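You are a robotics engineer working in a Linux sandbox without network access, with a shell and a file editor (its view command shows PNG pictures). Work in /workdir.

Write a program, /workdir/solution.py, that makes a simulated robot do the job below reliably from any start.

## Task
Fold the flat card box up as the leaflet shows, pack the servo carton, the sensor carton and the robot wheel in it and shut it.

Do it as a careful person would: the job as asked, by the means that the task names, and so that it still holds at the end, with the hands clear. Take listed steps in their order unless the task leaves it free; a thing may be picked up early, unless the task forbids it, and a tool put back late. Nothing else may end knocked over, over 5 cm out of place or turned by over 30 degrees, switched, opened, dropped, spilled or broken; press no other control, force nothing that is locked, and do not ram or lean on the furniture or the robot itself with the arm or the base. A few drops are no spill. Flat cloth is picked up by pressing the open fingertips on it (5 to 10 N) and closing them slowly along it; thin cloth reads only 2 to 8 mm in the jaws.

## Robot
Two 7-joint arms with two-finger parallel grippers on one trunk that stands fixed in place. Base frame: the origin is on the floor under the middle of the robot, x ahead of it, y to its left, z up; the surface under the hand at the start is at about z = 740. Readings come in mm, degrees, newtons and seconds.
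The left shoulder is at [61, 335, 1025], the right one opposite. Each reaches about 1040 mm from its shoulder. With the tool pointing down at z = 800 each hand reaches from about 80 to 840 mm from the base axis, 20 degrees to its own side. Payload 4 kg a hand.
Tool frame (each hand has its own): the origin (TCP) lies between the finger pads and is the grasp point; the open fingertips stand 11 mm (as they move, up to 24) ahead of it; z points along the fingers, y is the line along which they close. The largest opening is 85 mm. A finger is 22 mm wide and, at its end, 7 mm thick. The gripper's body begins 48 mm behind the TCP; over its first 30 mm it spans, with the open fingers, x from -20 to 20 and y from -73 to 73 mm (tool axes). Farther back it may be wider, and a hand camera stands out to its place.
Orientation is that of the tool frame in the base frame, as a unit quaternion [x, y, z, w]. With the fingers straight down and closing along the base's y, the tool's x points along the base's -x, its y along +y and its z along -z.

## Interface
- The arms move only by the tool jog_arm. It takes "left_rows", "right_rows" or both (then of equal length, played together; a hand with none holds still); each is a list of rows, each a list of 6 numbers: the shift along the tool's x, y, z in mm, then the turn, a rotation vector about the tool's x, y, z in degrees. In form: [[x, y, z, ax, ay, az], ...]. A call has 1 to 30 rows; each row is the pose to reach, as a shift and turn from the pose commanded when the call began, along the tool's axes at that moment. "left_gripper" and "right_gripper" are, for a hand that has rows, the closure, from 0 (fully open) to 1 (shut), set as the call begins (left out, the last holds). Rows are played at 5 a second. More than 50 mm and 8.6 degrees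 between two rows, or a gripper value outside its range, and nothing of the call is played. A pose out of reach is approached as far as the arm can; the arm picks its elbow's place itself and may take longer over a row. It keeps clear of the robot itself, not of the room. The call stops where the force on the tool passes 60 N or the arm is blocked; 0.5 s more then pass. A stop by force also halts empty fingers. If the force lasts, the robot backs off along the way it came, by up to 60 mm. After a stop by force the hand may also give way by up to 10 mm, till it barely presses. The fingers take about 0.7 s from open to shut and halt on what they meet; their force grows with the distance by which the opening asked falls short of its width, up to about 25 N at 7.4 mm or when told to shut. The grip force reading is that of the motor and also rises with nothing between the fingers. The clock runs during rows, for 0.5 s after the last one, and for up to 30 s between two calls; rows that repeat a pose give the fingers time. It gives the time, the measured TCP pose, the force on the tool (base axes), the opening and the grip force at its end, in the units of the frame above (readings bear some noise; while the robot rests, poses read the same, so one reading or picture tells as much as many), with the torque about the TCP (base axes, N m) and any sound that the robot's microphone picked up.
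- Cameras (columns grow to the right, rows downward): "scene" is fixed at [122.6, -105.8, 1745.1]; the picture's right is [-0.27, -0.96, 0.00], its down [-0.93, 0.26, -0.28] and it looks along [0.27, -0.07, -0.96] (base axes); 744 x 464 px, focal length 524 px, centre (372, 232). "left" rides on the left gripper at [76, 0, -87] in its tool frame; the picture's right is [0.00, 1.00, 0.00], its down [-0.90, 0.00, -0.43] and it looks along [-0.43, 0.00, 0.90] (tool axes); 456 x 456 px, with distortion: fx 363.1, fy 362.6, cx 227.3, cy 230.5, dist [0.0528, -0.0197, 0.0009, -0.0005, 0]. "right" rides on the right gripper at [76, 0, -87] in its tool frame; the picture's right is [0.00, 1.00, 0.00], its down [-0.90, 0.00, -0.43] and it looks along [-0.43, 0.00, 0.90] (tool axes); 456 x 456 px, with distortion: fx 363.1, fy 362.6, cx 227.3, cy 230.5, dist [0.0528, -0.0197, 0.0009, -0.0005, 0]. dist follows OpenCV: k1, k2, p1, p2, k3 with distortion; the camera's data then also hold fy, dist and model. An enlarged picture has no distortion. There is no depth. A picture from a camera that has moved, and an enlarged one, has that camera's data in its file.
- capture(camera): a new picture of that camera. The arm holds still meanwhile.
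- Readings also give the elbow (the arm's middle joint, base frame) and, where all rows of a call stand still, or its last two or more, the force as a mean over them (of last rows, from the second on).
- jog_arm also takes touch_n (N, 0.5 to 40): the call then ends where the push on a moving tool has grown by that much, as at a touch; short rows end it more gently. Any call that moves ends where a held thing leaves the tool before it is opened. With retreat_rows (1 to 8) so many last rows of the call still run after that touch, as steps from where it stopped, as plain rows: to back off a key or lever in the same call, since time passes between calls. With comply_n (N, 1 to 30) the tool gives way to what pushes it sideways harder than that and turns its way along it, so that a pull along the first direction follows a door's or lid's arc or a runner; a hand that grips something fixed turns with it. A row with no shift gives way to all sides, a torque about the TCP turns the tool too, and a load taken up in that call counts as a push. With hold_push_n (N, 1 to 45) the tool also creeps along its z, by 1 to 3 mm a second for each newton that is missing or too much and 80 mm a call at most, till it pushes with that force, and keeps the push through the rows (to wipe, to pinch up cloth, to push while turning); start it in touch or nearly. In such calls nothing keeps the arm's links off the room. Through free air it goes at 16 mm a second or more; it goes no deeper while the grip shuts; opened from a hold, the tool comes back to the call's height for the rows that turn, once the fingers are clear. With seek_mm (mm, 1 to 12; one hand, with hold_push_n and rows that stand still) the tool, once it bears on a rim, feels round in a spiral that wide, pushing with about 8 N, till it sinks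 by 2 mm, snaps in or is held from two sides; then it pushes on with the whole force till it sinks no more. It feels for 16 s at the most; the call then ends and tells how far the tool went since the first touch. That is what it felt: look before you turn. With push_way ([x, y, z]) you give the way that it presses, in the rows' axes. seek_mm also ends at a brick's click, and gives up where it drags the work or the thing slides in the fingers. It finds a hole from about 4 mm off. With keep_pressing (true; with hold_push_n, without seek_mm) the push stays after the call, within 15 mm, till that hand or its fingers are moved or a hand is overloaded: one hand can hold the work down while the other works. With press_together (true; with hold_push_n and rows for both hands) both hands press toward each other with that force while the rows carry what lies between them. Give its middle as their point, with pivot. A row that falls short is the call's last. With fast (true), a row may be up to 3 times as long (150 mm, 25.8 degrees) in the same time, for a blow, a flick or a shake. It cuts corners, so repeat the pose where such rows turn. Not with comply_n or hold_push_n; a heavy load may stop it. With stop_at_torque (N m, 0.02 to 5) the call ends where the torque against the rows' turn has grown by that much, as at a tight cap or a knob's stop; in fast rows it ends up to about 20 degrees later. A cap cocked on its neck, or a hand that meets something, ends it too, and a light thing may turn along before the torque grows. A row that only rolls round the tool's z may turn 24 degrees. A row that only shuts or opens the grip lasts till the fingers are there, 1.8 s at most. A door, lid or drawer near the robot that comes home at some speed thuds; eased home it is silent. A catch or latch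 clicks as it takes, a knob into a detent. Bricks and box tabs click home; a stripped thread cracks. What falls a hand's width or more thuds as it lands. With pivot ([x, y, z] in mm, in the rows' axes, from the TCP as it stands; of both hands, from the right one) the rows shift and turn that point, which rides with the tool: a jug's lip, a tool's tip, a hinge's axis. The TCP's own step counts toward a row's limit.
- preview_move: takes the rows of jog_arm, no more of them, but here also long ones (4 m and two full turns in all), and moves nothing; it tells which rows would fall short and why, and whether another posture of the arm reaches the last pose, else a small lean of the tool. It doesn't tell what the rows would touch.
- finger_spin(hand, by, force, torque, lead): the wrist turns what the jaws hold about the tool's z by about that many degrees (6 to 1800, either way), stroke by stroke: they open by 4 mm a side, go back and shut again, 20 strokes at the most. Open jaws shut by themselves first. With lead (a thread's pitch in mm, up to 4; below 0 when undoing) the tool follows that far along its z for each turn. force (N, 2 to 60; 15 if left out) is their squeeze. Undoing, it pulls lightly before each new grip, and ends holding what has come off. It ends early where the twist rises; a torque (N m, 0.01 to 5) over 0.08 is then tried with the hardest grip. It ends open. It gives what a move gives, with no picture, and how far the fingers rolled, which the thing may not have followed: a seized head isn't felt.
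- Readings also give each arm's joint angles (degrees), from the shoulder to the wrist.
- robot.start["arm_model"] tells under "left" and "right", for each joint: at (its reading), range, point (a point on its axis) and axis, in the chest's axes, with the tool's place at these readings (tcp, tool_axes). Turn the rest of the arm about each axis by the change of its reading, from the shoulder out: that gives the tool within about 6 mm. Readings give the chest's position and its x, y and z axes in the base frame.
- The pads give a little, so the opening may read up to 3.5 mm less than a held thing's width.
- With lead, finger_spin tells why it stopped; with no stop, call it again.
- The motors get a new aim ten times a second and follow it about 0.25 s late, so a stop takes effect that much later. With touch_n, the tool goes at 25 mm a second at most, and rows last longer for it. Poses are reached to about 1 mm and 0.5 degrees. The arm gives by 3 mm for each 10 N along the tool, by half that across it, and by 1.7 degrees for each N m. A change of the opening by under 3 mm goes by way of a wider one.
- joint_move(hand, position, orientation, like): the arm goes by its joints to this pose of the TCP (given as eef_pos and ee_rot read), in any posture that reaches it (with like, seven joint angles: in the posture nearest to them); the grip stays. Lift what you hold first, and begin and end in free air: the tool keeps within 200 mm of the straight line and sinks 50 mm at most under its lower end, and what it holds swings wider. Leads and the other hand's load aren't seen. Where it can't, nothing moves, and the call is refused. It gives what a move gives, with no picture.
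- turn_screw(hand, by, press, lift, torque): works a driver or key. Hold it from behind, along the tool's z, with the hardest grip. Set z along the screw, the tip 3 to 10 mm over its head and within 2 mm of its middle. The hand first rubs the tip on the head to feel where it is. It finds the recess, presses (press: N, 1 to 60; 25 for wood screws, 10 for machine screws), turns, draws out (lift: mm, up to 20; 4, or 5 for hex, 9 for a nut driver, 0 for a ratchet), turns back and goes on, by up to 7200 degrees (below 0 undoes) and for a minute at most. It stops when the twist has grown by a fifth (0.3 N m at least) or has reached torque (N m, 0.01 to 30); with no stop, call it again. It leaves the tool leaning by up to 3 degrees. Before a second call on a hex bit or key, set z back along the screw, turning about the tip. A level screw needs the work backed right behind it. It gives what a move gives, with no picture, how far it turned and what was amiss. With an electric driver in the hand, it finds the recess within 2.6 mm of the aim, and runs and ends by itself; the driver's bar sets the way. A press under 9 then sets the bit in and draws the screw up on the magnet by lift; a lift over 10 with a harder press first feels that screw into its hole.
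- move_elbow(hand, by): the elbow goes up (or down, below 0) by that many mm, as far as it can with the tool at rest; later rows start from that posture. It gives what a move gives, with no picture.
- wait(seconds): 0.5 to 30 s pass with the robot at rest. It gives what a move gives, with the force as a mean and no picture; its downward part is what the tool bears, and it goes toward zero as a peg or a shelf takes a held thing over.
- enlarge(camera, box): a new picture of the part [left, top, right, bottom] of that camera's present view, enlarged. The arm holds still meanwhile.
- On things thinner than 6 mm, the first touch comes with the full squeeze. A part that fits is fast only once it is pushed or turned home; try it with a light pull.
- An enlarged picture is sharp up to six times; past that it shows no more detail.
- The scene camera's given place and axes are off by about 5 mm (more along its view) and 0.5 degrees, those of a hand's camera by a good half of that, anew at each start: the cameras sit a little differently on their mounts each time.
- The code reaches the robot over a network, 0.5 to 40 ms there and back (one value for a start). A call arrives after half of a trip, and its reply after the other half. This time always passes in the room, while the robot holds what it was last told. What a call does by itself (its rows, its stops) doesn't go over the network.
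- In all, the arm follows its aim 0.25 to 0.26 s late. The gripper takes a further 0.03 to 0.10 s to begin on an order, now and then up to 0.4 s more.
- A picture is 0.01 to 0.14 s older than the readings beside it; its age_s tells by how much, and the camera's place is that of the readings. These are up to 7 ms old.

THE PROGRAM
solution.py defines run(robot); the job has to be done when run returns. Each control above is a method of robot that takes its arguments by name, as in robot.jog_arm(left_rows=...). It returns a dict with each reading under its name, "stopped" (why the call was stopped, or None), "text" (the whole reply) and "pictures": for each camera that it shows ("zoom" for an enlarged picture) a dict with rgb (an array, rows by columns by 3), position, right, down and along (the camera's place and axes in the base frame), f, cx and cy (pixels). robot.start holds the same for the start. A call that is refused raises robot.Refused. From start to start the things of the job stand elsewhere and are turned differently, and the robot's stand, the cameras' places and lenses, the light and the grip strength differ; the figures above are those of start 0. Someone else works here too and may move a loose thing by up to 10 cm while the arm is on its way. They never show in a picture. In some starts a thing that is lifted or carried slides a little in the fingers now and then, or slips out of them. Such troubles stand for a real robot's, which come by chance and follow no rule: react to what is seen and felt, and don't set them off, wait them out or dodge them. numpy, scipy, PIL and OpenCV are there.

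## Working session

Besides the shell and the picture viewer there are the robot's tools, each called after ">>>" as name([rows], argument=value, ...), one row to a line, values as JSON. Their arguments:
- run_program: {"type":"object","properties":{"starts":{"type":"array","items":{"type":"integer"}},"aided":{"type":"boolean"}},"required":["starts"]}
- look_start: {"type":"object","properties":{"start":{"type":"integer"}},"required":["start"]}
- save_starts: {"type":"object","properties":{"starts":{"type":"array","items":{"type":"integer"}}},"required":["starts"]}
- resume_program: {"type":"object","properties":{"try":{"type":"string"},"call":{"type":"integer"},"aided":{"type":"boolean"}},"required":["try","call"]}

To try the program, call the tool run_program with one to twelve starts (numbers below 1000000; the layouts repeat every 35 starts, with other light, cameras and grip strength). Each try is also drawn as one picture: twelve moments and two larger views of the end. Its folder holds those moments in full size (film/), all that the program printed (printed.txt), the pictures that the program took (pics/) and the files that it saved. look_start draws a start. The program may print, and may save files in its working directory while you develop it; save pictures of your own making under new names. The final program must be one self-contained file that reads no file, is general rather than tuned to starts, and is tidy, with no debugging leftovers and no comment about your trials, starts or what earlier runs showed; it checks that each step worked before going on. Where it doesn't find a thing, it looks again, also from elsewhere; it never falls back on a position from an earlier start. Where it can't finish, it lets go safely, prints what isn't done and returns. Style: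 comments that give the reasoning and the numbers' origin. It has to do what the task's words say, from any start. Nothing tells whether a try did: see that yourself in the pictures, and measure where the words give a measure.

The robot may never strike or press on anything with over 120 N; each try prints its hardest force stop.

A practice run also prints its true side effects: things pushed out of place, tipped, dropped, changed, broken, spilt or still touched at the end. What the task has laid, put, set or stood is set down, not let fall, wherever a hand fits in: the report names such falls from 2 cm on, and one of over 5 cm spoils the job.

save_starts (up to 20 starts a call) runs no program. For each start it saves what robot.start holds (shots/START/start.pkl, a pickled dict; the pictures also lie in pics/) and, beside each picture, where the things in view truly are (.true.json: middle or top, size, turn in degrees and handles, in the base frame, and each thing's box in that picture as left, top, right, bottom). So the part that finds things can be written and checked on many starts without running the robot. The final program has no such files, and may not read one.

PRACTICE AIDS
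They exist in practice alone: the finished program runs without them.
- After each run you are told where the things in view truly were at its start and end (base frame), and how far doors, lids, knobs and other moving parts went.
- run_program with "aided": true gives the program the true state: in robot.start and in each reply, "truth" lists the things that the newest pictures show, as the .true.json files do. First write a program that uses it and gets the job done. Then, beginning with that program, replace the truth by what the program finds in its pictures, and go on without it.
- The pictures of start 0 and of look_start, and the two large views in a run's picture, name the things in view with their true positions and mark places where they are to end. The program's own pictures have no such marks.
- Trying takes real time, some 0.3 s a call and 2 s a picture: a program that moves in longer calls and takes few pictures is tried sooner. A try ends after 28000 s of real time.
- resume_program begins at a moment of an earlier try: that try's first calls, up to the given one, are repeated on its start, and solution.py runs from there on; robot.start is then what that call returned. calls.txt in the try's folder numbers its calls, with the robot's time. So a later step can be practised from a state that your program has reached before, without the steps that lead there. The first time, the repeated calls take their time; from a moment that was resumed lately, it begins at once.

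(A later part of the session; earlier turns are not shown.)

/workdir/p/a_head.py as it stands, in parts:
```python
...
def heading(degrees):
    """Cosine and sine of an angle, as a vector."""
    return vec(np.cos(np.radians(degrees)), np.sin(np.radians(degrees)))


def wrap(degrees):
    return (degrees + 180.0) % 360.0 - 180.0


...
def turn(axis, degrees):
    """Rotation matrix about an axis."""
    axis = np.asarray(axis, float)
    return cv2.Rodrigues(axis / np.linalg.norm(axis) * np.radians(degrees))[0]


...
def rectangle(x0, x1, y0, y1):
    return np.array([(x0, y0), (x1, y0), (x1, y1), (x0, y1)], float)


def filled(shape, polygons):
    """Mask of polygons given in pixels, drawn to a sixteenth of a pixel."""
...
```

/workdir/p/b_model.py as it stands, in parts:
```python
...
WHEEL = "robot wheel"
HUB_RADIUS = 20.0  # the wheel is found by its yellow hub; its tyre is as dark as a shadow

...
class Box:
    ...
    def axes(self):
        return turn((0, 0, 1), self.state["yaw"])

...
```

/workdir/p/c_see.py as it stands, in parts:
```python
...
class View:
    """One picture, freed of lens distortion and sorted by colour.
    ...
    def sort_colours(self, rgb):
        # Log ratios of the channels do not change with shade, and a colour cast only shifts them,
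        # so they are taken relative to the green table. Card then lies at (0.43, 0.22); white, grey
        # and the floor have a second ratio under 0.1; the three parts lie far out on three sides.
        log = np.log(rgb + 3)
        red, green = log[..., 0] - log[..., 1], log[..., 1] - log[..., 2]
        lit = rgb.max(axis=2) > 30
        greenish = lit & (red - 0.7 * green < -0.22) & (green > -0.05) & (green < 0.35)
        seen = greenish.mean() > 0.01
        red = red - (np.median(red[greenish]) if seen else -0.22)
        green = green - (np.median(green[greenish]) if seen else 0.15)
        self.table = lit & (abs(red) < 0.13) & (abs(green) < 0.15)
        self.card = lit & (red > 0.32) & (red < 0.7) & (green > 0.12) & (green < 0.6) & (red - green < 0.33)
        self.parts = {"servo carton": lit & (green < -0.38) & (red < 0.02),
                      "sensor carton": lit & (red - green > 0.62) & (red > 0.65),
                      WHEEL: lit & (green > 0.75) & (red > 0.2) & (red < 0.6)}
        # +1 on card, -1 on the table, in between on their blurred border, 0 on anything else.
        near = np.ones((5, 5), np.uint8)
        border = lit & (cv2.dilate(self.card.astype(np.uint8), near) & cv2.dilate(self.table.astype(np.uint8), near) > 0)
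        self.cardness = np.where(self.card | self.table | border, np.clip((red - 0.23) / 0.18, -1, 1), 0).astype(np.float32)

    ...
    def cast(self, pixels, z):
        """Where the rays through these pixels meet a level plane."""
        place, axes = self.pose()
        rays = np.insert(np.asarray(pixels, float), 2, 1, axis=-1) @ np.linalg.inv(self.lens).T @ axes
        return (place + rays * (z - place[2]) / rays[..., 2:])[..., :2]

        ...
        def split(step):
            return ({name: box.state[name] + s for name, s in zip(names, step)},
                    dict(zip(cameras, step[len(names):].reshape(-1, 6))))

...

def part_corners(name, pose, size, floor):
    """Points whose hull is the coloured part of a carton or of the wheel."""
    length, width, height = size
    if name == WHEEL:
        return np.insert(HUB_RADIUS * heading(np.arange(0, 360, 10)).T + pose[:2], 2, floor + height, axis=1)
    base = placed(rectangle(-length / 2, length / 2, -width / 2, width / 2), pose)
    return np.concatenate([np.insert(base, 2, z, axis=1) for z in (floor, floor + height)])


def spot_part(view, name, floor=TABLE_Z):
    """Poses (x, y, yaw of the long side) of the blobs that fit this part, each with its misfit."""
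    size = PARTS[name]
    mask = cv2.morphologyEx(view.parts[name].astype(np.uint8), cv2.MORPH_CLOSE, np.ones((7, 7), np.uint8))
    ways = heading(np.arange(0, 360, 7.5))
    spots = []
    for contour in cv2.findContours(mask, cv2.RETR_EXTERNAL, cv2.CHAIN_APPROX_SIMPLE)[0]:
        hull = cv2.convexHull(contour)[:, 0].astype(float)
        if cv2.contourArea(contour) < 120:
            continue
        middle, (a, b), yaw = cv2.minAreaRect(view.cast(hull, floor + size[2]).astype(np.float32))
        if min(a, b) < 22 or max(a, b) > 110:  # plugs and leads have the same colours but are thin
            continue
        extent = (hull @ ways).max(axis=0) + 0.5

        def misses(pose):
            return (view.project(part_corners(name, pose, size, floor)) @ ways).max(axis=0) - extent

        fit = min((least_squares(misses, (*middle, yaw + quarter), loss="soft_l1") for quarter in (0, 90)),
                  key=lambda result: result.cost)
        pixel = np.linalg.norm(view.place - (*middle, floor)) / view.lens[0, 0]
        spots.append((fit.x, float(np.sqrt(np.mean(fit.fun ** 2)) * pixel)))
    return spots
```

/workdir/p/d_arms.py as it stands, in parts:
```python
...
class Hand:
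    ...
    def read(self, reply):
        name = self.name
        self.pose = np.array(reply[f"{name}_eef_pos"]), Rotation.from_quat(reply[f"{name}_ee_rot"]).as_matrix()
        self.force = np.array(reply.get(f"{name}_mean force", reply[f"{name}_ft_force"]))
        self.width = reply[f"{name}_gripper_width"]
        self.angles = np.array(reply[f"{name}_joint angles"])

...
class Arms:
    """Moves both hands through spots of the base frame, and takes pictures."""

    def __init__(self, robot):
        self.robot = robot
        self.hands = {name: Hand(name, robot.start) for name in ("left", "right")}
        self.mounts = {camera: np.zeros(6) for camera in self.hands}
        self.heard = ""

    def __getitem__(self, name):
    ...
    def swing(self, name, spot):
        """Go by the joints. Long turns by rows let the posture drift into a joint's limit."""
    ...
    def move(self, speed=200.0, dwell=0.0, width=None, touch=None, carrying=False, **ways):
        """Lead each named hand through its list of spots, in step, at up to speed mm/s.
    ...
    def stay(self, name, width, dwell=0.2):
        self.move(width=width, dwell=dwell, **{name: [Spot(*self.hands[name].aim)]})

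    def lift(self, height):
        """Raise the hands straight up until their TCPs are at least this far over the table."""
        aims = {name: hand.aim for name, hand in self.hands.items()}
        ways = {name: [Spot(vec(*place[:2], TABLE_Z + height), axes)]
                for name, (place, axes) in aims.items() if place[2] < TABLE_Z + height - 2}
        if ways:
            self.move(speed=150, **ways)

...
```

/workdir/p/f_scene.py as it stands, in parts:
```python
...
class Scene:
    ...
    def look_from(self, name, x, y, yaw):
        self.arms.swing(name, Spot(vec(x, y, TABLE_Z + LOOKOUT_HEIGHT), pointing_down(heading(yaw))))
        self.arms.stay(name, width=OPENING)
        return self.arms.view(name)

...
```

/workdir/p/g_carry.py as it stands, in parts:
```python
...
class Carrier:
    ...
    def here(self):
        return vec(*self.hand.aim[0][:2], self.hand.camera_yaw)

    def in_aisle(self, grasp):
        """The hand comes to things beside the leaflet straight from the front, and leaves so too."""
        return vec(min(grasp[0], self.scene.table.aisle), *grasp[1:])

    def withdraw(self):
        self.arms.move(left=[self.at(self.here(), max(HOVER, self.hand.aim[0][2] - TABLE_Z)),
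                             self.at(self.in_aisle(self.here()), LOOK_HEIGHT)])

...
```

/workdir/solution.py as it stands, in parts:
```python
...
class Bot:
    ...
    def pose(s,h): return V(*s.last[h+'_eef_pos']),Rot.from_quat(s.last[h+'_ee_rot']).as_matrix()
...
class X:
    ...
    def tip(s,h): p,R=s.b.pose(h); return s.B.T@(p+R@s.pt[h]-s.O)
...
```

```bash
cd /workdir; cat > w/sub.py <<'EOF'
def sub(f,a,b):
    f='/workdir/p/'+[x for x in __import__('os').listdir('/workdir/p') if x.startswith(f)][0]
    s=open(f).read(); assert s.count(a)==1,(f,s.count(a),a); open(f,'w').write(s.replace(a,b))
EOF
python3 - <<'EOF'
import sys; sys.path.insert(0,'w'); from sub import sub
sub('e','(25, 350, 334)','(0, 350, 334)'); sub('e','(25, 332.5)','(0, 332.5)'); sub('e','(25, 380)','(0, 380)'); sub('e','rectangle(-16, 41, -222, 360)','rectangle(-16, 16, -222, 360)')
sub('h','''            return self.tip(x, y, height, camera, lean, edge=int(lean > 0), load=(0, 0, load))
''','''            along_finger = camera * np.tan(np.radians(lean)) * (height - z)
            return self.tip(*((x, y) + along_finger), height, camera, lean, edge=int(lean > 0), load=(0, 0, load))
''')
sub('g','''        self.arms.move(left=[self.at(self.here(), max(HOVER, self.hand.aim[0][2] - TABLE_Z)),
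                             self.at(self.in_aisle(self.here()), LOOK_HEIGHT)])
''','''        self.arms.lift(HOVER)
        self.arms.move(left=[self.at(self.in_aisle(self.here()), LOOK_HEIGHT)])
''')
sub('g','''            self.withdraw()
            self.arms.swing("left"''','''            self.withdraw()
            if self.arms["right"].aim[0][1] > grasp[1] - 180:  # the other hand would be in the way
                self.scene.look_from(*LOOKOUTS[2])
            self.arms.swing("left"''')
sub('g','''            self.arms.stay("left", width=PARTS[name][1] + 10, dwell=0.4)
            self.arms.move(speed=120, left=[self.at(self.here(), HOVER)])
''','''            self.arms.stay("left", width=min(max(self.hand.width, PARTS[name][1]) + 10, OPENING), dwell=0.4)
            self.arms.lift(HOVER)
''')
EOF
cat > w/dev.py <<'EOF'

# ---- dev only
import pickle as _pk, traceback as _tb, sys as _sys, builtins as _bi, time as _tm
np.set_printoptions(precision=1,suppress=True,linewidth=250)
_LOG=open('log.txt','w'); _S={'n':0,'truth':{},'quiet':bool(_RESUME),'scene':None,'t':0}
def _log(*a):
    if not _S['quiet']: _bi.print(*a,file=_LOG,flush=True)
def print(*a):
    _log('!!!',*a)
    if not _S['quiet']: _bi.print('#%d t%.0f'%(_S['n'],_S['t']),*a)
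_NM={'left':'far','right':'near'}
def _name(k):
    w=k[14:].replace('lid wing','wing').replace('lid flap','flap').split(); return ' '.join(_NM.get(x,x) for x in w)
_sh=lambda k:''.join(w[0] for w in k.split())+('' if ' ' in k else k[1:3])
def _ang():
    T=_S['truth']; d={_name(k):t['now'] for k,t in T.items() if k.startswith('flat card box ') and 'now' in t}
    if 'flat card box' in T: d['tilt']=T['flat card box']['tilt']
    return d
def _tpose():
    b=_S['truth'].get('flat card box')
    if not b: return None
    t=b['tilt'] if _ang().get('back wall',0)>5 else 0
    return vec(*(vec(*b['centre'][:2])-heading(b['yaw']+90)*81.5*(1-np.cos(np.radians(t)))),b['yaw'])
class _Tape:
    def __init__(s,robot):
        s.r=robot; s.Refused=robot.Refused; s.log=[]; s.old=[]; s.start=robot.start; s.last={}
        if _RESUME:
            st,old=_pk.load(open('/workdir/runs/%s/tape.pkl'%_RESUME[0],'rb')); s.start=st; s.old=old[:_RESUME[1]]
        for t in s.start.get('truth',[]): _S['truth'][t['name']]=t
    def __getattr__(s,name):
        def f(**k):
            i=len(s.log)
            if i<len(s.old):
                if s.old[i][0]!=name: _bi.print('TAPE MISMATCH',i+1,s.old[i][0],name)
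                r=s.old[i][2]
                if i==len(s.old)-1: _S['quiet']=False
            else:
                try: r=getattr(s.r,name)(**k)
                except s.Refused as e: r=e
            s.log.append((name,k,r if isinstance(r,dict) else str(r))); _S['n']=len(s.log)
            if not isinstance(r,dict): _log('REFUSED',name,r); raise s.Refused(str(r))
            for t in r.get('truth',[]): _S['truth'][t['name']]=t
            if name!='capture': s.note(name,k,r)
            return r
        return f
    def note(s,name,k,r):
        fr=_sys._getframe(2); who=[]
        while fr:
            n=fr.f_code.co_name
            if n not in('call','play','move','lead','through','jaws','<lambda>','__enter__','__exit__','action','work','persist','run','_run') and len(who)<2 and not n.startswith('<'): who.append(n)
            fr=fr.f_back
        _S['t']=r['time']; out=['#%d t%.0f %s'%(_S['n'],r['time'],'<'.join(who))]
        sc=_S['scene']; p=sc.box.pose if sc and sc.box else None
        B,O=(turn((0,0,1),p[2]),vec(p[0],p[1],740)) if p is not None else (np.eye(3),vec(0,0,740))
        for h in('left','right'):
            if h+'_rows' in k or k.get('hand')==h:
                R=Rotation.from_quat(r[h+'_ee_rot']).as_matrix(); F=np.array(r.get(h+'_mean force',r[h+'_ft_force']))
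                out.append('%s%s F%s w%.0f'%(h[0].upper(),B.T@(np.array(r[h+'_eef_pos'])+24*R[:,2]-O),B.T@F,r[h+'_gripper_width']))
                if name=='joint_move': out.append(str(np.round(r[h+'_joint angles']).astype(int)))
        a={n:round(v) for n,v in _ang().items()}
        out+=['%s %d'%(_sh(n),v) for n,v in a.items() if v!=s.last.get(n,0)]; s.last=a
        tp=_tpose()
        if tp is not None and p is not None and np.abs(np.r_[tp[:2]-p[:2],wrap(tp[2]-p[2])]).max()>2: out.append('box%s'%np.r_[B[:2,:2].T@(tp[:2]-p[:2]),wrap(tp[2]-p[2])])
        out+=[l[:140] for l in r['text'].split('\n') if not l.startswith(('time','chest','left_','right_','left joints','right joints','truth','stops so far'))]
        _log(*out)
def _report(tag):
    sc=_S['scene']; b=sc.box
    if b is None: return
    a=_ang(); tp=_tpose(); T=_S['truth']
    err=np.r_[b.axes[:2,:2].T@(b.pose[:2]-tp[:2]),wrap(b.pose[2]-tp[2])] if tp is not None else ''
    _log('==',tag,'pose',b.pose,'err',err,'q',_S.get('q'),' '.join('%s %.0f/%.0f'%(_sh(n),b.state[n],a.get(n,np.nan)) for n in b.state if n not in('x','y','yaw') and (abs(b.state[n])>1 or abs(a.get(n,0))>1.5)),
         *['%s%s'%(n[:3],p[:2]-T[n]['centre'][:2]) for n,p in sc.parts.items() if n in T and np.abs(p[:2]-T[n]['centre'][:2]).max()>2.5])
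def _after(cls,m):
    f=getattr(cls,m)
    def g(self,*a,**k):
        _S['scene']=self if cls is Scene else self.scene
        try: return f(self,*a,**k)
        finally: _report(m)
    g.__name__='_run'; g.__code__=g.__code__.replace(co_name='_run'); setattr(cls,m,g)
for _c,_m in((Scene,'survey'),(Scene,'look'),(Folder,'calibrate'),(Carrier,'sees')): _after(_c,_m)
_fit=fit_box
def fit_box(*a,**k):
    q=_fit(*a,**k); _S['q']=round(q,2); return q
_persist=persist
def persist(what,step):
    _log('#####',what)
    if _STOP and what.startswith(_STOP): raise SystemExit
    return _persist(what,step)
_run=run
def run(robot):
    t=_Tape(robot)
    try: _run(t)
    except SystemExit: pass
    except Exception: _bi.print(_tb.format_exc()[-900:]); _log(_tb.format_exc())
    finally: _pk.dump((t.start,t.log),open('tape.pkl','wb')); _log('cpu',_tm.process_time())
EOF
cat > w/mk.sh <<'EOF'
#!/bin/bash
# mk.sh final | mk.sh dev [STOP-prefix [TRY CALL]]
cd /workdir
if [ "$1" = final ]; then cat p/*.py > solution.py; else
if [ -n "$3" ]; then R="_RESUME=('$3',$4)"; else R="_RESUME=None"; fi
(cat p/*.py; echo; echo $R; echo "_STOP='$2'"; cat w/dev.py) > solution.py; fi
python3 -c "import ast;ast.parse(open('solution.py').read())"; python3 -m pyflakes solution.py 2>/dev/null | head
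EOF
w/mk.sh dev "fold the ears"; python3 -c "import solution"; rm -f log.txt
```

```text
(no output)
```

>>> run_program(starts=[2,17], aided=true)

```text
start 2: the program ran to its end; ended at 313 s after 136 calls; force stops 0; side effects: none; picture: runs/044_start2/film.png
truly, at the start (base frame, mm): flat card box middle [425.0, -216.0, 741.0], turned -177.0 degrees; servo carton middle [411.0, 88.0, 752.0], turned 141.0 degrees; flat card box inside top [425.0, -217.0, 743.0], turned -177.0 degrees; sensor carton middle [248.0, -61.0, 750.0], turned -115.0 degrees; robot wheel middle [561.0, 141.0, 750.0], turned 131.0 degrees; flat card box left side middle [543.0, -210.0, 741.0], turned to 0.0 degrees (shut 90.0, open 0.0); box leaflet middle [697.0, -174.0, 873.0], turned -86.0 degrees; flat card box left back ear middle [548.0, -317.0, 741.0], turned to 0.0 degrees (shut 90.0, open 0.0); flat card box back wall middle [430.0, -324.0, 741.0], turned to -0.0 degrees (shut 90.0, open 0.0); flat card box left front ear middle [538.0, -103.0, 741.0], turned to -0.0 degrees (shut 90.0, open 0.0); flat card box front wall middle [420.0, -107.0, 741.0], turned to -0.0 degrees (shut 90.0, open 0.0); flat card box wall top middle [419.0, -78.0, 741.0], turned to -0.0 degrees (shut 90.0, open 0.0); flat card box right side middle [307.0, -221.0, 741.0], turned to 0.0 degrees (shut 90.0, open 0.0); flat card box lid middle [435.0, -427.0, 741.0], turned to 0.0 degrees (shut 90.0, open 0.0); flat card box left lid wing middle [543.0, -425.0, 741.0], turned to 0.0 degrees (shut 90.0, open 0.0); flat card box right back ear middle [312.0, -329.0, 741.0], turned to 0.0 degrees (shut 90.0, open 0.0)
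truly, at the end (base frame, mm): flat card box middle [425.0, -216.0, 741.0], turned -177.0 degrees; servo carton middle [411.0, 88.0, 752.0], turned 141.0 degrees; flat card box inside top [425.0, -217.0, 743.0], turned -177.0 degrees; sensor carton middle [248.0, -61.0, 750.0], turned -115.0 degrees; robot wheel middle [561.0, 141.0, 750.0], turned 131.0 degrees; flat card box inner wall middle [417.0, -48.0, 741.0], turned to -0.0 degrees (shut 90.0, open 0.0); flat card box wall top middle [419.0, -78.0, 741.0], turned to -0.0 degrees (shut 90.0, open 0.0); flat card box right front ear middle [302.0, -114.0, 741.0], turned to -0.0 degrees (shut 90.0, open 0.0); flat card box front wall middle [420.0, -107.0, 741.0], turned to -0.0 degrees (shut 90.0, open 0.0); flat card box back wall middle [430.0, -324.0, 741.0], turned to -0.0 degrees (shut 90.0, open 0.0); flat card box left front ear middle [538.0, -103.0, 741.0], turned to -0.0 degrees (shut 90.0, open 0.0); flat card box lid middle [435.0, -427.0, 741.0], turned to 0.0 degrees (shut 90.0, open 0.0); flat card box left back ear middle [548.0, -317.0, 741.0], turned to 0.0 degrees (shut 90.0, open 0.0); flat card box left lid wing middle [543.0, -425.0, 741.0], turned to 0.0 degrees (shut 90.0, open 0.0); flat card box right back ear middle [312.0, -329.0, 741.0], turned to 0.0 degrees (shut 90.0, open 0.0); flat card box right lid wing middle [328.0, -435.0, 741.0], turned to 0.0 degrees (shut 90.0, open 0.0)
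truly, parts that move: flat card box left side turns from 90 (shut) to 0 (open) degrees: 0 at the start, 0 to 0 on the way, 0 at the end; flat card box left back ear turns from 90 (shut) to 0 (open) degrees: 0 at the start, 0 to 0 on the way, 0 at the end; flat card box back wall turns from 90 (shut) to 0 (open) degrees: -0 at the start, -0 to -0 on the way, -0 at the end; flat card box left front ear turns from 90 (shut) to 0 (open) degrees: -0 at the start, -0 to -0 on the way, -0 at the end; flat card box front wall turns from 90 (shut) to 0 (open) degrees: -0 at the start, -0 to -0 on the way, -0 at the end; flat card box wall top turns from 90 (shut) to 0 (open) degrees: -0 at the start, -0 to -0 on the way, -0 at the end; flat card box right side turns from 90 (shut) to 0 (open) degrees: 0 at the start, 0 to 0 on the way, 0 at the end; flat card box lid turns from 90 (shut) to 0 (open) degrees: 0 at the start, 0 to 0 on the way, 0 at the end
#43 t107 Trying to place the blank: the servo carton is not where it was seen.
#74 t176 Trying to place the blank: the servo carton is not where it was seen.
#105 t244 Trying to place the blank: the servo carton is not where it was seen.
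#136 t313 Trying to place the blank: the servo carton is not where it was seen.
#136 t313 Not done: place the blank; fold the sides up; fold the ears in; square the sides; roll the front wall over; lock the inner wall; raise the back wall; fold the wings in; fold the flap in; set the tray on its floor; pack the servo carton; pack the sensor carton; pack the robot wheel; shut the lid.

start 17: the program ran to its end; ended at 227 s after 117 calls; force stops 0; side effects: none; picture: runs/044_start17/film.png
truly, at the start (base frame, mm): flat card box middle [385.0, -188.0, 742.0], turned 172.0 degrees; servo carton middle [343.0, 168.0, 752.0], turned -73.0 degrees; flat card box inside top [384.0, -190.0, 743.0], turned 172.0 degrees; sensor carton middle [620.0, 65.0, 750.0], turned -103.0 degrees; robot wheel middle [588.0, 156.0, 750.0], turned -66.0 degrees; box leaflet middle [713.0, -240.0, 873.0], turned -88.0 degrees; flat card box left side middle [502.0, -205.0, 742.0], turned to -0.0 degrees (shut 90.0, open 0.0); flat card box left front ear middle [516.0, -98.0, 742.0], turned to -0.0 degrees (shut 90.0, open 0.0); flat card box left back ear middle [487.0, -311.0, 742.0], turned to -0.0 degrees (shut 90.0, open 0.0); flat card box front wall middle [400.0, -81.0, 742.0], turned to 0.0 degrees (shut 90.0, open 0.0); flat card box back wall middle [370.0, -295.0, 742.0], turned to -0.1 degrees (shut 90.0, open 0.0); flat card box wall top middle [404.0, -51.0, 742.0], turned to -0.0 degrees (shut 90.0, open 0.0); flat card box inner wall middle [408.0, -22.0, 742.0], turned to 0.0 degrees (shut 90.0, open 0.0); flat card box left lid wing middle [461.0, -416.0, 741.0], turned to -0.0 degrees (shut 90.0, open 0.0); marker pen middle [864.0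, -80.0, 963.0], turned 90.0 degrees; flat card box right side middle [268.0, -172.0, 742.0], turned to -0.0 degrees (shut 90.0, open 0.0)
truly, at the end (base frame, mm): flat card box middle [385.0, 8.0, 741.0], turned 178.0 degrees; servo carton middle [708.0, 191.0, 752.0], turned -90.0 degrees; flat card box inside top [385.0, 7.0, 743.0], turned 178.0 degrees; sensor carton middle [620.0, 65.0, 750.0], turned -103.0 degrees; robot wheel middle [588.0, 156.0, 750.0], turned -66.0 degrees; flat card box right front ear middle [279.0, 113.0, 768.0], turned to -38.1 degrees (shut 90.0, open 0.0); flat card box left front ear middle [497.0, 107.0, 768.0], turned to -35.4 degrees (shut 90.0, open 0.0); flat card box front wall middle [389.0, 116.0, 742.0], turned to 0.0 degrees (shut 90.0, open 0.0); flat card box lid middle [378.0, -203.0, 742.0], turned to -0.1 degrees (shut 90.0, open 0.0); flat card box wall top middle [390.0, 146.0, 742.0], turned to 0.1 degrees (shut 90.0, open 0.0); flat card box inner wall middle [391.0, 176.0, 742.0], turned to 0.0 degrees (shut 90.0, open 0.0); flat card box right side middle [294.0, 11.0, 768.0], turned to 90.7 degrees (shut 90.0, open 0.0); flat card box left side middle [477.0, 5.0, 768.0], turned to 89.8 degrees (shut 90.0, open 0.0); flat card box lid flap middle [375.0, -301.0, 742.0], turned to 0.5 degrees (shut 90.0, open 0.0); flat card box left lid wing middle [485.0, -210.0, 742.0], turned to 1.2 degrees (shut 90.0, open 0.0); flat card box right lid wing middle [271.0, -203.0, 742.0], turned to 0.7 degrees (shut 90.0, open 0.0)
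truly, parts that move: flat card box left side turns from 90 (shut) to 0 (open) degrees: -0 at the start, -0 to 158 on the way, 89.8 at the end; flat card box left front ear turns from 90 (shut) to 0 (open) degrees: -0 at the start, -68.7 to 0.1 on the way, -35.4 at the end; flat card box left back ear turns from 90 (shut) to 0 (open) degrees: -0 at the start, -68.6 to 0.1 on the way, -35.4 at the end; flat card box front wall turns from 90 (shut) to 0 (open) degrees: 0 at the start, 0 to 0.1 on the way, 0 at the end; flat card box back wall turns from 90 (shut) to 0 (open) degrees: -0.1 at the start, -0.1 to 0.2 on the way, 0.1 at the end; flat card box wall top turns from 90 (shut) to 0 (open) degrees: -0 at the start, -0 to 0.1 on the way, 0.1 at the end; flat card box inner wall turns from 90 (shut) to 0 (open) degrees: 0 at the start, 0 to 0 on the way, 0 at the end; flat card box left lid wing turns from 90 (shut) to 0 (open) degrees: -0 at the start, -0 to 1.2 on the way, 1.2 at the end
```

```bash
cd /workdir; head -32 runs/044_start2/log.txt | cut -c1-200; echo; cat runs/044_start17/log.txt | cut -c1-190
```

```text
##### find the blank and the parts
#1 t4 swing<look_from R[ 329.7 -299.9  386.3] F[-0.3  0.2 -0.1] w85 [ 14  -6   7  93   1  93 173]
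#2 t5 stay<look_from R[ 329.8 -299.7  386.3] F[-0.2 -0.1  0. ] w85
#4 t8 swing<look_from L[329.3 149.8 386.9] F[0.  0.2 1.6] w85 [ 12   2 -22  86   1  92 146]
#5 t8 stay<look_from L[330.  150.3 385.7] F[-0.  -0.2 -0.1] w85
#7 t22 swing<look_from R[ 450.5 -350.5  385.9] F[ 0.4 -0.8  0.1] w85 [-18  12 -19  75   4  94 -91]
#8 t23 stay<look_from R[ 450.4 -350.5  385.9] F[-0.2 -0.  -0. ] w85
#10 t38 swing<look_from L[449.9 129.8 386. ] F[-0.3  0.1  0.8] w85 [  16   18  -18   66    5   96 -122]
#11 t38 stay<look_from L[450.  129.9 386. ] F[-0.  -0.1  0.1] w85
== survey pose [ 426.2 -216.  -177.3] err [-1.2  0.1 -0.3] q 1.0 
##### place the blank
#13 t41 withdraw<approach L[ -41.2 -344.3  227.4] F[ 0.4 -0.2  0. ] w85
#14 t48 swing<approach L[  -0.9 -303.6  230. ] F[-0.8  0.4 -1. ] w85 [ 20  21 -20  92   7  68  -2]
#15 t49 approach<bring L[   2.7 -302.5  115.8] F[0.3 0.3 0.5] w85
#16 t50 stay<sees L[   2.4 -302.6  116.3] F[0.  0.  0.1] w85
== sees pose [ 426.2 -216.  -177.3] err [-1.2  0.1 -0.3] q 1.0 
#18 t51 withdraw<approach L[  -0.7 -304.   232.3] F[ 0.7 -0.5 -0.8] w85
#19 t59 swing<look_from L[  78.9 -370.3  386.2] F[-0.2 -0.3  0.3] w85 [ 11   2 -24  86   1  92 146]
#20 t60 stay<look_from L[  78.8 -370.2  386.1] F[-0.1 -0.1 -0.1] w85
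#22 t62 withdraw<approach L[  81.7 -369.9  231.2] F[0.6 0.3 0.2] w85
#23 t70 swing<approach L[  -0.4 -303.1  230.3] F[-0.2 -0.8  0.8] w85 [ 21  20 -19  92   7  68  -1]
#24 t71 approach<bring L[   0.5 -300.2  113.9] F[-0.4 -0.3 -0.3] w85
#25 t72 stay<sees L[   0.4 -300.1  114.4] F[ 0.1 -0.3 -0. ] w85
== sees pose [ 426.2 -216.  -177.3] err [-1.2  0.1 -0.3] q 1.0 
#27 t73 withdraw<approach L[   0.8 -304.2  232.8] F[-0.1 -0.4 -0.6] w85
#28 t81 swing<look_from L[  79.1 -370.1  386.3] F[0.5 0.4 0.3] w85 [ 11   2 -23  86   1  92 145]
#29 t82 stay<look_from L[  79.1 -370.1  386.1] F[0.  0.3 0.3] w85
#31 t84 withdraw<approach L[  79.  -370.9  231.1] F[ 0.3 -0.3  0.6] w85
#32 t92 swing<approach L[  -0.4 -303.7  229.5] F[ 0.4 -0.2  0.8] w85 [ 21  20 -18  93   6  68  -1]
#33 t93 approach<bring L[   0.9 -302.4  114.8] F[-0.8  0.   0. ] w85
#34 t94 stay<sees L[   1.  -302.2  115.3] F[ 0.   0.2 -0.2] w85
== sees pose [ 426.2 -216.  -177.3] err [-1.2  0.1 -0.3] q 1.0 

##### find the blank and the parts
#1 t3 swing<look_from R[ 329.6 -300.   385.9] F[-0.2  0.5  0.3] w85 [ 15  -6   8  93   1  93 172]
#2 t4 stay<look_from R[ 330.  -299.9  386.1] F[0.1 0.  0.3] w85
#4 t6 swing<look_from L[329.3 150.3 386.6] F[0.4 0.4 0.5] w85 [ 13   2 -22  86   1  92 146]
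#5 t7 stay<look_from L[329.8 150.1 386.3] F[ 0.1 -0.1 -0.1] w85
#7 t21 swing<look_from R[ 450.  -349.8  386.2] F[-0.1 -0.4  0. ] w85 [-19  12 -21  75   4  94 -91]
#8 t22 stay<look_from R[ 450.  -349.8  386.3] F[-0.1  0.1  0.1] w85
#10 t36 swing<look_from L[449.8 129.7 385.9] F[-0.9  0.6 -1.1] w85 [  15   18  -18   66    6   96 -122]
#11 t37 stay<look_from L[449.8 129.7 386.1] F[-0.1  0.  -0.2] w85
== survey pose [ 384.4 -187.9  172. ] err [0.6 0.  0. ] q 1.0 
##### place the blank
#13 t40 withdraw<approach L[ -21.  -322.5  230.9] F[ 0.   0.  -0.2] w85
#14 t41 swing<approach L[  90.4 -346.6  230. ] F[ 0.1 -0.1 -0.8] w85 [  15    7  -16  110    2   64 -139]
#15 t42 approach<bring L[  91.3 -346.1  115.2] F[ 0.2  0.2 -0.6] w85
#16 t43 stay<sees L[  91.3 -346.1  114.9] F[ 0.3 -0.   0. ] w85
== sees pose [ 384.4 -187.9  172. ] err [0.6 0.  0. ] q 1.0 
#18 t44 take<bring L[  93.8 -344.4   46.4] F[ 0.3 -0.3 -0.7] w58
#19 t46 take<bring L[  93.6 -344.1    5.7] F[ 0.9 -0.4 -0.1] w58
#20 t48 stay<take L[  93.5 -344.2    6. ] F[-0.1 -0.   0. ] w44
#21 t52 carry<bring L[-266.4 -416.7   39.6] F[ 0.1  0.  -0.4] w44
#22 t54 set_down<bring L[-267.6 -418.5    5.8] F[-0.3  0.7  0.6] w44 stopped in row 2 (left hand): the force on the tool changed by as much as was asked; the commanded pose now lies on the r
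#23 t56 stay<bring L[-267.5 -418.5    4.9] F[-0.2 -0.1  0.1] w54
#24 t57 lift<bring L[-266.3 -416.2  116.1] F[-0.3  1.5 -0.4] w54
#25 t58 stay<sees L[-266.2 -416.2  115.8] F[-0.  -0.   0.1] w85
== sees pose [ 384.4 -187.9  172. ] err [0.6 0.  0. ] q 1.0 
#27 t60 withdraw<bring L[ -59.7 -386.2  230.5] F[0.2 0.5 0.3] w85
#28 t63 hover<slide L[  5.8 -51.  231.8] F[0.5 0.3 0.1] w85 R[ -7.7 168.9 228.8] F[-0.1  0.2  0. ] w85
#29 t64 swing<hover L[  7.  -49.9 230.5] F[-0.3  0.2 -0.6] w85 [  46   40  -20   61   13   81 -153]
#30 t65 swing<hover R[ -7.4 169.7 230. ] F[-0.  -0.4  0.3] w85 [-22   4 -18 112   2  63 -87]
== look pose [ 383.8 -188.1  172. ] err [1.1 0.2 0. ] q 1.0 
#33 t67 slide<place_blank L[  9.9 -50.9  13.8] F[-0.3 -0.1  0.2] w0 R[ -8.  169.9  15.4] F[ 0.1  0.2 -1. ] w0
#34 t68 slide<place_blank L[  7.7 -50.5   2.4] F[ 2.4 -0.6 20.1] w0 R[ -8.  168.8   2.6] F[-1.6 -0.  17. ] w0
#35 t75 slide<place_blank L[ 3.7 20.3  2.8] F[ 1.4  3.6 17. ] w0 R[  1.  242.2   2.8] F[ 2.3  7.5 20.8] w0 fw 1 nw 1 box[-10. 100.  -6.]
#36 t79 slide<place_blank L[  7.6 -46.1   2.6] F[-0.5  5.2 14.6] w0 R[ -5.4 175.7   2.1] F[ 1.8  8.3 20.5] w0 box[-13.  45.  -5.]
#37 t81 slide<place_blank L[  8.  -49.6  10. ] F[ 1.  -0.4  0.3] w0 R[ -7.4 169.3  10.7] F[0.4 0.4 0.2] w0 box[-13.  42.  -5.]
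#38 t82 lift<hover L[  8.3 -51.2 145.4] F[-1.2 -0.4 -0.2] w0 R[ -7.  169.2 146.7] F[-0.1  0.3 -0.3] w0 box[-13.  42.  -5.]
#39 t84 hover<slide L[  7.9 -49.  229.3] F[ 0.5 -0.3 -0.7] w85 R[ -7.  167.9 230.9] F[ 0.  -0.2 -0.7] w85 box[-13.  42.  -5.]
#40 t85 swing<hover L[  7.8 -49.4 230. ] F[-0.4 -0.8  0.1] w85 [  27   18  -18   96    6   67 -136] box[-13.  42.  -5.]
#41 t86 swing<hover R[ -7.5 169.6 230.4] F[-0.1 -0.8 -0.2] w85 [  11   13  -20  103    5   65 -123] box[-13.  42.  -5.]
== look pose [392.3 -29.5 174.9] err [ 0.7 -0.4 -0.1] q 1.0 
#44 t87 hover<slide L[  3.8 -48.8 230.7] F[ 1.1  0.2 -0.7] w85 R[ -5.9 169.6 228.7] F[-1.5  0.1  0.1] w85
#45 t88 swing<hover L[  4.9 -50.2 229.7] F[ 0.2 -1.1  0.2] w85 [  31   24  -18   88    7   70 -139]
#46 t89 swing<hover R[ -4.3 170.  229.4] F[-0.6  1.4  0.1] w85 [   6   10  -18  107    3   64 -116]
== look pose [392.3 -30.1 174.9] err [ 0.7  0.1 -0.1] q 1.0 
#49 t91 slide<place_blank L[  4.9 -50.8  15.5] F[-0.7  0.1  0.8] w0 R[ -4.8 167.   15.9] F[-0.4 -0.4 -0.5] w0
#50 t92 slide<place_blank L[  5.1 -51.2   2.4] F[ 1.  -0.9 18.7] w0 R[ -5.6 169.1   2.4] F[-0.6  1.3 16.6] w0
#51 t96 slide<place_blank L[  2.7 -45.    2.5] F[-2.9  4.8 17.9] w0 R[ -3.4 176.5   2.5] F[ 1.3  9.9 22.8] w0 box[-9. 13. -3.]
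#52 t97 slide<place_blank L[  4.8 -50.    9.6] F[-0.   1.  -0.6] w0 R[ -5.3 168.6   8.7] F[-0.1 -0.7  0.6] w0 box[-8. 10. -3.]
#53 t98 lift<hover L[  5.2 -50.9 145.9] F[0.4 0.7 0. ] w0 R[ -4.7 168.7 147.5] F[0.1 0.3 0. ] w0 box[-8. 10. -3.]
#54 t100 hover<slide L[  4.5 -50.8 229.6] F[-0.3 -0.9 -0.1] w85 R[ -3.7 169.2 230.4] F[-0.9  1.   0.3] w85 box[-8. 10. -3.]
#55 t101 swing<hover L[  4.9 -49.9 229.4] F[ 0.4  0.5 -1.5] w85 [  25   18  -20   96    7   67 -137] box[-8. 10. -3.]
#56 t102 swing<hover R[ -4.6 169.7 229.9] F[ 0.8 -0.2  0.1] w85 [  13   12  -18  104    4   65 -122] box[-8. 10. -3.]
== look pose [387.4   2.4 177. ] err [ 0.6 -0.3 -0. ] q 1.0 
#59 t102 hover<slide L[  3.  -50.8 228.7] F[ 0.7  0.8 -0.3] w85 R[ -5.6 159.9 230. ] F[-0.3 -0.   0.4] w85
#60 t103 swing<hover L[  3.6 -50.2 229.8] F[-0.4  0.3 -0.7] w85 [  26   20  -20   93    7   68 -137]
== look pose [387.4   2.4 177. ] err [ 0.6 -0.4 -0. ] q 1.0 
#63 t105 slide<place_blank L[  2.9 -53.2  12.6] F[ 0.9 -0.1  0.3] w0 R[ -0.6 170.6  14.4] F[ 1.6 -0.  -0.3] w0
#64 t107 slide<place_blank L[  2.8 -50.2   2.4] F[ 0.1 -3.2 17.3] w0 R[ -1.6 170.2   2.2] F[ 0.9  3.  16.6] w0
#65 t110 slide<place_blank L[ -1.9 -45.8   2.7] F[-5.9  4.5 16.8] w0 R[ -0.5 176.2   2.4] F[ 3.   9.  23.9] w0 box[-6.  6. -2.]
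#66 t112 slide<place_blank L[  1.7 -49.7   9.8] F[0.3 0.5 0.3] w0 R[ -4.3 170.   10.4] F[-0.1  0.4 -0.3] w0 box[-5.  4. -2.]
#67 t113 lift<hover L[  3.  -51.6 143.2] F[ 0.2 -0.3 -0.3] w0 R[ -4.7 169.8 147.9] F[0.5 0.6 0.4] w0 box[-5.  4. -2.]
#68 t114 hover<slide L[  4.6 -49.2 230.2] F[-0.2 -0.3  0.4] w85 R[ -2.7 167.5 230. ] F[-0.4 -0.   0.3] w85 box[-5.  4. -2.]
#69 t115 swing<hover L[  2.8 -50.2 229.1] F[-0.5 -0.   0. ] w85 [  25   19  -20   95    7   68 -137] box[-5.  4. -2.]
#70 t116 swing<hover R[ -2.9 169.6 229.5] F[0.2 0.5 1.4] w85 [  12   12  -20  104    5   65 -123] box[-5.  4. -2.]
== look pose [384.6   8.3 178.3] err [ 0.4 -0.3  0.3] q 1.0 
#73 t117 hover<stand_by L[   0.7 -100.3  230.5] F[-0.2 -1.   0.1] w85 R[ -0.  229.1 229.1] F[-0.6 -0.  -0.3] w85 fla 1
#74 t118 swing<hover L[   0.2 -100.   230.1] F[1.2 0.3 0.3] w85 [  19   16  -19   98    6   66 -128]
#75 t119 swing<hover R[  0.4 229.7 230. ] F[ 0.7 -0.2  0.5] w85 [   4    8  -16  108    2   64 -113]
== look pose [384.5   8.6 178.3] err [ 0.6 -0.6  0.3] q 1.0  rob[-6.2  0.2]
#78 t120 hover<stand_by L[  0.1 -99.8 230.1] F[-0.7  0.6  0.4] w85 R[  0.2 230.  229.9] F[-0.4  0.5  0.2] w85
#79 t134 swing<hover L[  0.1 -99.9 230.1] F[ 0.2 -0.3  0.1] w85 [ 17  16 -22  99   7  66 141]
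#80 t139 swing<hover R[  0.  229.9 230.1] F[-0.3 -0.2 -0.9] w85 [  1   8 -21 108   3  64 -24]
== calibrate pose [385.1   8.6 178.3] err [-0.1 -0.6  0.3] q 1.0  rob[-6.2  0.2]
##### fold the sides up
#83 t140 hover<stand_by L[  0.7 -99.9 230.1] F[ 0.   0.1 -0.4] w85 R[  0.6 230.  230.1] F[-0.3  0.5  0.2] w85
#84 t143 fold_pair<fold_sides L[158.8  -1.5 136.9] F[-0.1 -0.2 -0.6] w0 R[-61.   -1.7 137.7] F[0.5 0.7 0.8] w0
#85 t144 pinned<fold_pair R[-61.9   0.6  12.3] F[-0.2 -0.7  0.3] w0
#86 t146 pinned<fold_pair R[-62.2   1.1   2.3] F[-0.   0.7 35.4] w0
#87 t148 pry<bend L[161.4   2.    4.4] F[ 0.  -0.9  0.7] w0
#88 t148 pry<bend L[160.5   1.4  -0.2] F[1.7 0.  2.2] w0
#89 t150 pry<bend L[154.8   0.7  -0.3] F[10.7  0.2  2.6] w0
#90 t154 pry<bend L[142.   -0.1  34.5] F[9.3 0.1 2.3] w0 ns 40
#91 t155 pry<bend L[160.5   0.3   9.5] F[-0.2 -0.4 -0.1] w0 ns 17
#92 t156 bend<fold_pair L[160.4   0.    2.7] F[-1.   0.6  0.2] w0
#93 t163 bend<fold_pair L[60.3 -0.8 21.9] F[ 8.6 -4.3 15.4] w0 ns 153 nbe -48 nfe -48
#94 t167 bend<fold_pair L[58.6 -0.9 17.8] F[ 5.2 -2.3  8.6] w0 ns 159 nbe -72 nfe -72
#95 t169 bend<fold_pair L[132.2  -0.4  80.6] F[-0.7  0.8  0. ] w0 ns 91 nbe -38 nfe -38
#96 t171 pinned<fold_pair R[-62.2   0.5  11.1] F[ 0.1 -0.2 -0.5] w0
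#97 t172 pinned<fold_pair R[-61.9   3.2  81.3] F[-0.4  0.7 -0.5] w0
#98 t174 fold_pair<fold_sides L[ 61.9   1.7 138.8] F[-0.4  0.3  0.4] w0 R[-161.6   -0.7  136.8] F[0.1 0.8 0.6] w0
#99 t176 pinned<fold_pair L[61.7 -1.9 13.1] F[ 0.5 -0.6 -0.1] w0
#100 t178 pinned<fold_pair L[62.4 -0.3  2.1] F[-2.  -1.5 32.9] w0
#101 t179 pry<bend R[-161.4   -0.8    6. ] F[-0.4 -0.3  1.2] w0
#102 t180 pry<bend R[-160.3   -0.2    0.2] F[ 0.1  0.5 -0.6] w0
#103 t181 pry<bend R[-155.9    0.2   -0.1] F[-11.8   0.    0.7] w0
#104 t185 pry<bend R[-142.6    0.2   35. ] F[-7.4 -0.   1.5] w0 fs 42
#105 t187 pry<bend R[-161.2   -0.5    9.6] F[-0.3 -0.1  0.6] w0 fs 18
#106 t188 bend<fold_pair R[-160.9   -0.5    2.6] F[-0.7  0.5 -0.4] w0
#107 t194 bend<fold_pair R[-63.6  -0.6  25.1] F[-7.2  2.3 17.6] w0 fs 148 ffe -31 fbe -31
#108 t198 bend<fold_pair R[-60.3  -0.5  18.4] F[-4.9  0.   8.8] w0 fs 158 ffe -69 fbe -69
#109 t201 bend<fold_pair R[-132.9   -0.1   78.4] F[-0.4 -0.1  0. ] w0 fs 90 ffe -35 fbe -35
#110 t202 pinned<fold_pair L[60.  -0.1  9.7] F[1.  0.1 0. ] w0
#111 t203 pinned<fold_pair L[60.2 -1.7 78. ] F[-0.3  0.1 -1. ] w0
#112 t204 lift<hover L[ 61.2  -2.2 143. ] F[-0.6 -0.6 -0.3] w0 R[-132.4   -1.4  147.5] F[ 0.1 -0.7  0.2] w0
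#113 t207 hover<stand_by L[ -4.1 -99.4 229.4] F[0.3 1.  0. ] w85 R[ -1.7 229.1 229.8] F[-0.2 -0.3 -0.2] w85 fla 0
#114 t221 swing<hover L[ -0.3 -99.7 230.3] F[ 0.5 -0.2  0.5] w85 [  19   16  -19   99    6   66 -128]
#115 t227 swing<hover R[  0.5 230.2 230. ] F[-0.6  0.1  0.1] w85 [   5    8  -15  108    2   64 -113]
== look pose [384.8   8.4 178.1] err [ 0.2 -0.4  0.1] q 1.0 ns 91/91 nbe -38/-38 nfe -39/-38 fs 90/90 fbe -35/-35 ffe -35/-35 rob[-5.2  0.6]
##### fold the ears in
cpu 3.732751929
```

```bash
cd /workdir; cat > w/ld.py <<'EOF'
import sys,pickle,glob
exec(''.join(open(f).read() for f in sorted(glob.glob('/workdir/p/*.py'))))
np.set_printoptions(precision=1,suppress=True,linewidth=200)
def tape(run): return pickle.load(open(glob.glob(f'/workdir/runs/{run}*/tape.pkl')[0],'rb'))
def pic(log,n):
    k=log[n-1][1]['camera']; return log[n-1][2]['pictures'][k],k
def view(log,n): p,c=pic(log,n); return View(p,c,np.zeros(6))
def show(log,ns,f='/workdir/w/m.png',cols=4,masks=False):
    ims=[]
    for n in ns:
        im=np.ascontiguousarray(pic(log,n)[0]['rgb'][...,::-1]).copy(); cv2.putText(im,str(n),(5,20),0,0.6,(0,0,255),2); ims.append(im)
        if masks:
            v=view(log,n); m=np.zeros_like(im); m[v.table]=(60,110,60); m[v.card]=(70,130,160)
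            for k,c in zip(PARTS,((255,80,0),(0,0,255),(0,255,255))): m[v.parts[k]]=c
            ims.append(m)
    cols=min(cols,len(ims))
    while len(ims)%cols: ims.append(ims[0]*0)
    cv2.imwrite(f,np.vstack([np.hstack(ims[i:i+cols]) for i in range(0,len(ims),cols)]))
EOF
python3 - <<'EOF'
exec(open('/workdir/w/ld.py').read())
st,log=tape('044_start2'); show(log,[17],masks=True)
print(spot_part(view(log,17),'servo carton'))
st,log=tape('044_start17')
for n in (17,26): print(spot_part(view(log,n),'servo carton'))
EOF
```

```text
[(array([408.5,  86.4, 143.2]), 5.768066513404504)]
[(array([342.6, 166.8, 107.3]), 0.9608881494880259)]
[(array([707.1, 189.3,  89.9]), 0.9468231042832341)]
```

View /workdir/w/m.png

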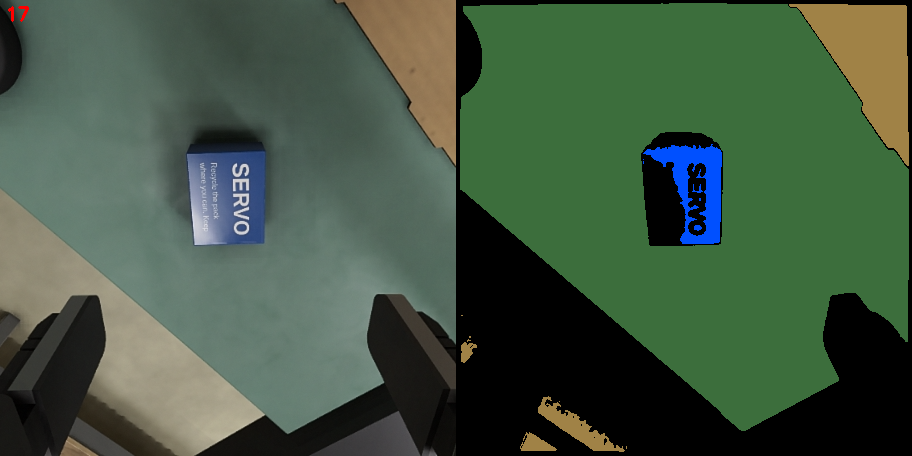

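```bash
cd /workdir; python3 - <<'EOF'
exec(open('/workdir/w/ld.py').read())
np.set_printoptions(precision=2)
st,log=tape('044_start2'); rgb=cv2.GaussianBlur(pic(log,17)[0]['rgb'].astype(np.float32),(0,0),0.7)
L=np.log(rgb+3); r,g=L[...,0]-L[...,1],L[...,1]-L[...,2]; v=view(log,17); r0,g0=np.median(r[v.table]),np.median(g[v.table]); print(r0,g0)
for y,x in ((240,197),(240,210),(240,225),(200,195),(160,193),(160,250),(147,230),(138,230),(130,230),(200,185),(200,275),(330,350)): print((y,x),rgb[y,x].round(),round(r[y,x]-r0,2),round(g[y,x]-g0,2))
EOF
```

```text
-0.20735025 0.10470581
(240, 197) [186. 190. 204.] 0.19 -0.17
(240, 210) [155. 163. 187.] 0.16 -0.24
(240, 225) [ 78.  97. 140.] -0.0 -0.46
(200, 195) [151. 158. 185.] 0.16 -0.26
(160, 193) [ 90. 106. 143.] 0.05 -0.4
(160, 250) [ 46.  72. 123.] -0.21 -0.63
(147, 230) [22. 28. 39.] -0.02 -0.4
(138, 230) [14. 16. 14.] 0.06 0.05
(130, 230) [28. 34. 30.] 0.04 0.03
(200, 185) [73. 83. 79.] 0.08 -0.06
(200, 275) [78. 94. 88.] 0.02 -0.04
(330, 350) [117. 137. 127.] 0.05 -0.03
```

```bash
cd /workdir; python3 - <<'EOF'
import sys; sys.path.insert(0,'w'); from sub import sub
sub('c','''        self.parts = {"servo carton": lit & (green < -0.38) & (red < 0.02),
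                      "sensor carton": lit & (red - green > 0.62) & (red > 0.65),
                      WHEEL: lit & (green > 0.75) & (red > 0.2) & (red < 0.6)}
''','''        # How strongly a pixel has each part's colour: 0 is white, at (0.21, -0.1), and from 1 on it is sure.
        self.tints = {"servo carton": (lit & (red < 0.26)) * (-0.1 - green) / 0.28,
                      "sensor carton": (lit & (red > 0.25) & (green > -0.3)) * (red - green - 0.31) / 0.31,
                      WHEEL: (lit & (red > 0.15) & (red < 0.6)) * (green + 0.1) / 0.85}
''')
sub('c','''    size = PARTS[name]
    mask = cv2.morphologyEx(view.parts[name].astype(np.uint8), cv2.MORPH_CLOSE, np.ones((7, 7), np.uint8))
    ways = heading(np.arange(0, 360, 7.5))
    spots = []
    for contour in cv2.findContours(mask, cv2.RETR_EXTERNAL, cv2.CHAIN_APPROX_SIMPLE)[0]:
        hull = cv2.convexHull(contour)[:, 0].astype(float)
        if cv2.contourArea(contour) < 120:
            continue
''','''    size, tint = PARTS[name], view.tints[name]
    # Glare washes a part out toward white, so paler blobs are tried too if they have a sure core.
    masks = [cv2.morphologyEx((tint > level).astype(np.uint8), cv2.MORPH_CLOSE, np.ones((7, 7), np.uint8)) for level in (1, 0.5, 0.2)]
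    ways = heading(np.arange(0, 360, 7.5))
    spots = []
    for contour in [contour for mask in masks for contour in cv2.findContours(mask, cv2.RETR_LIST, cv2.CHAIN_APPROX_SIMPLE)[0]]:
        area = cv2.contourArea(contour)
        if area < 120 or (filled(view.shape, [contour[:, 0]]) & masks[0]).sum() < 0.1 * area:
            continue
        hull = cv2.convexHull(contour)[:, 0].astype(float)
''')
sub('c','def spot_part(view, name, floor=TABLE_Z):','def spot_part(view, name):')
sub('c','view.cast(hull, floor + size[2])','view.cast(hull, TABLE_Z + size[2])')
sub('c','part_corners(name, pose, size, floor)) @','part_corners(name, pose)) @')
sub('c','(*middle, floor))','(*middle, TABLE_Z))')
sub('c','def part_corners(name, pose, size, floor):','def part_corners(name, pose):')
sub('c','length, width, height = size','length, width, height = PARTS[name]')
sub('c','2, floor + height, axis=1)','2, TABLE_Z + height, axis=1)')
sub('c','for z in (floor, floor + height)','for z in (TABLE_Z, TABLE_Z + height)')
sub('b','HUB_RADIUS = 20.0','HUB_RADIUS = 21.0')
EOF
sed -i 's/m\[v.parts\[k\]\]=c/m[v.tints[k]>.2]=np.array(c)\/\/2; m[v.tints[k]>1]=c/' w/ld.py
cat > w/tq.py <<'EOF'
exec(open('/workdir/w/ld.py').read())
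IT=pickle.load(open('/workdir/w/items.pkl','rb')); good={k:[] for k in PARTS}; bad=[]
def ev(n,v,tag):
    for k in PARTS:
        if k not in IT[n]: continue
        sp=spot_part(v,k); near=[(m,np.linalg.norm(p[:2]-IT[n][k][:2])) for p,m in sp if np.linalg.norm(p[:2]-IT[n][k][:2])<25]
        if near: good[k].append(min(near))
        bad.extend((round(m,1),n,tag,k,p.round()) for p,m in sp if np.linalg.norm(p[:2]-IT[n][k][:2])>=25 and m<6.5)
for n in range(35):
    s=pickle.load(open(f'/workdir/shots/{n}/start.pkl','rb'))
    for c in('left','right'): ev(n,View(s['pictures'][c],c,np.zeros(6)),c)
for n in (4,5,17,33):
    for tag,c,p,_,_ in pickle.load(open(f'/workdir/runs/043_start{n}/z.pkl','rb'))[1]:
        if c!='scene': ev(n,View(p,c,np.zeros(6)),tag)
for k in good: g=np.array(good[k]); print(k,len(g),np.percentile(g[:,0],[10,50,75,90,100]))
for b in sorted(bad,key=lambda b:b[0]): print(b)
st,log=tape('044_start2'); print(spot_part(view(log,17),'servo carton'))
EOF
python3 w/tq.py
```

```text
servo carton 35 [ 0.5  0.7  1.3  9.5 13.2]
sensor carton 46 [ 0.5  0.6  2.4  6.8 15.3]
robot wheel 51 [0.7 1.3 1.8 2.5 8. ]
[(array([408.5,  86.4, 143.2]), 5.496893364018515), (array([408.9,  86.3, 142.1]), 2.1878615097111997), (array([409. ,  86.8, 141.5]), 0.6820693049315315)]
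```

```bash
cd /workdir; w/mk.sh dev
```

```text
(no output)
```

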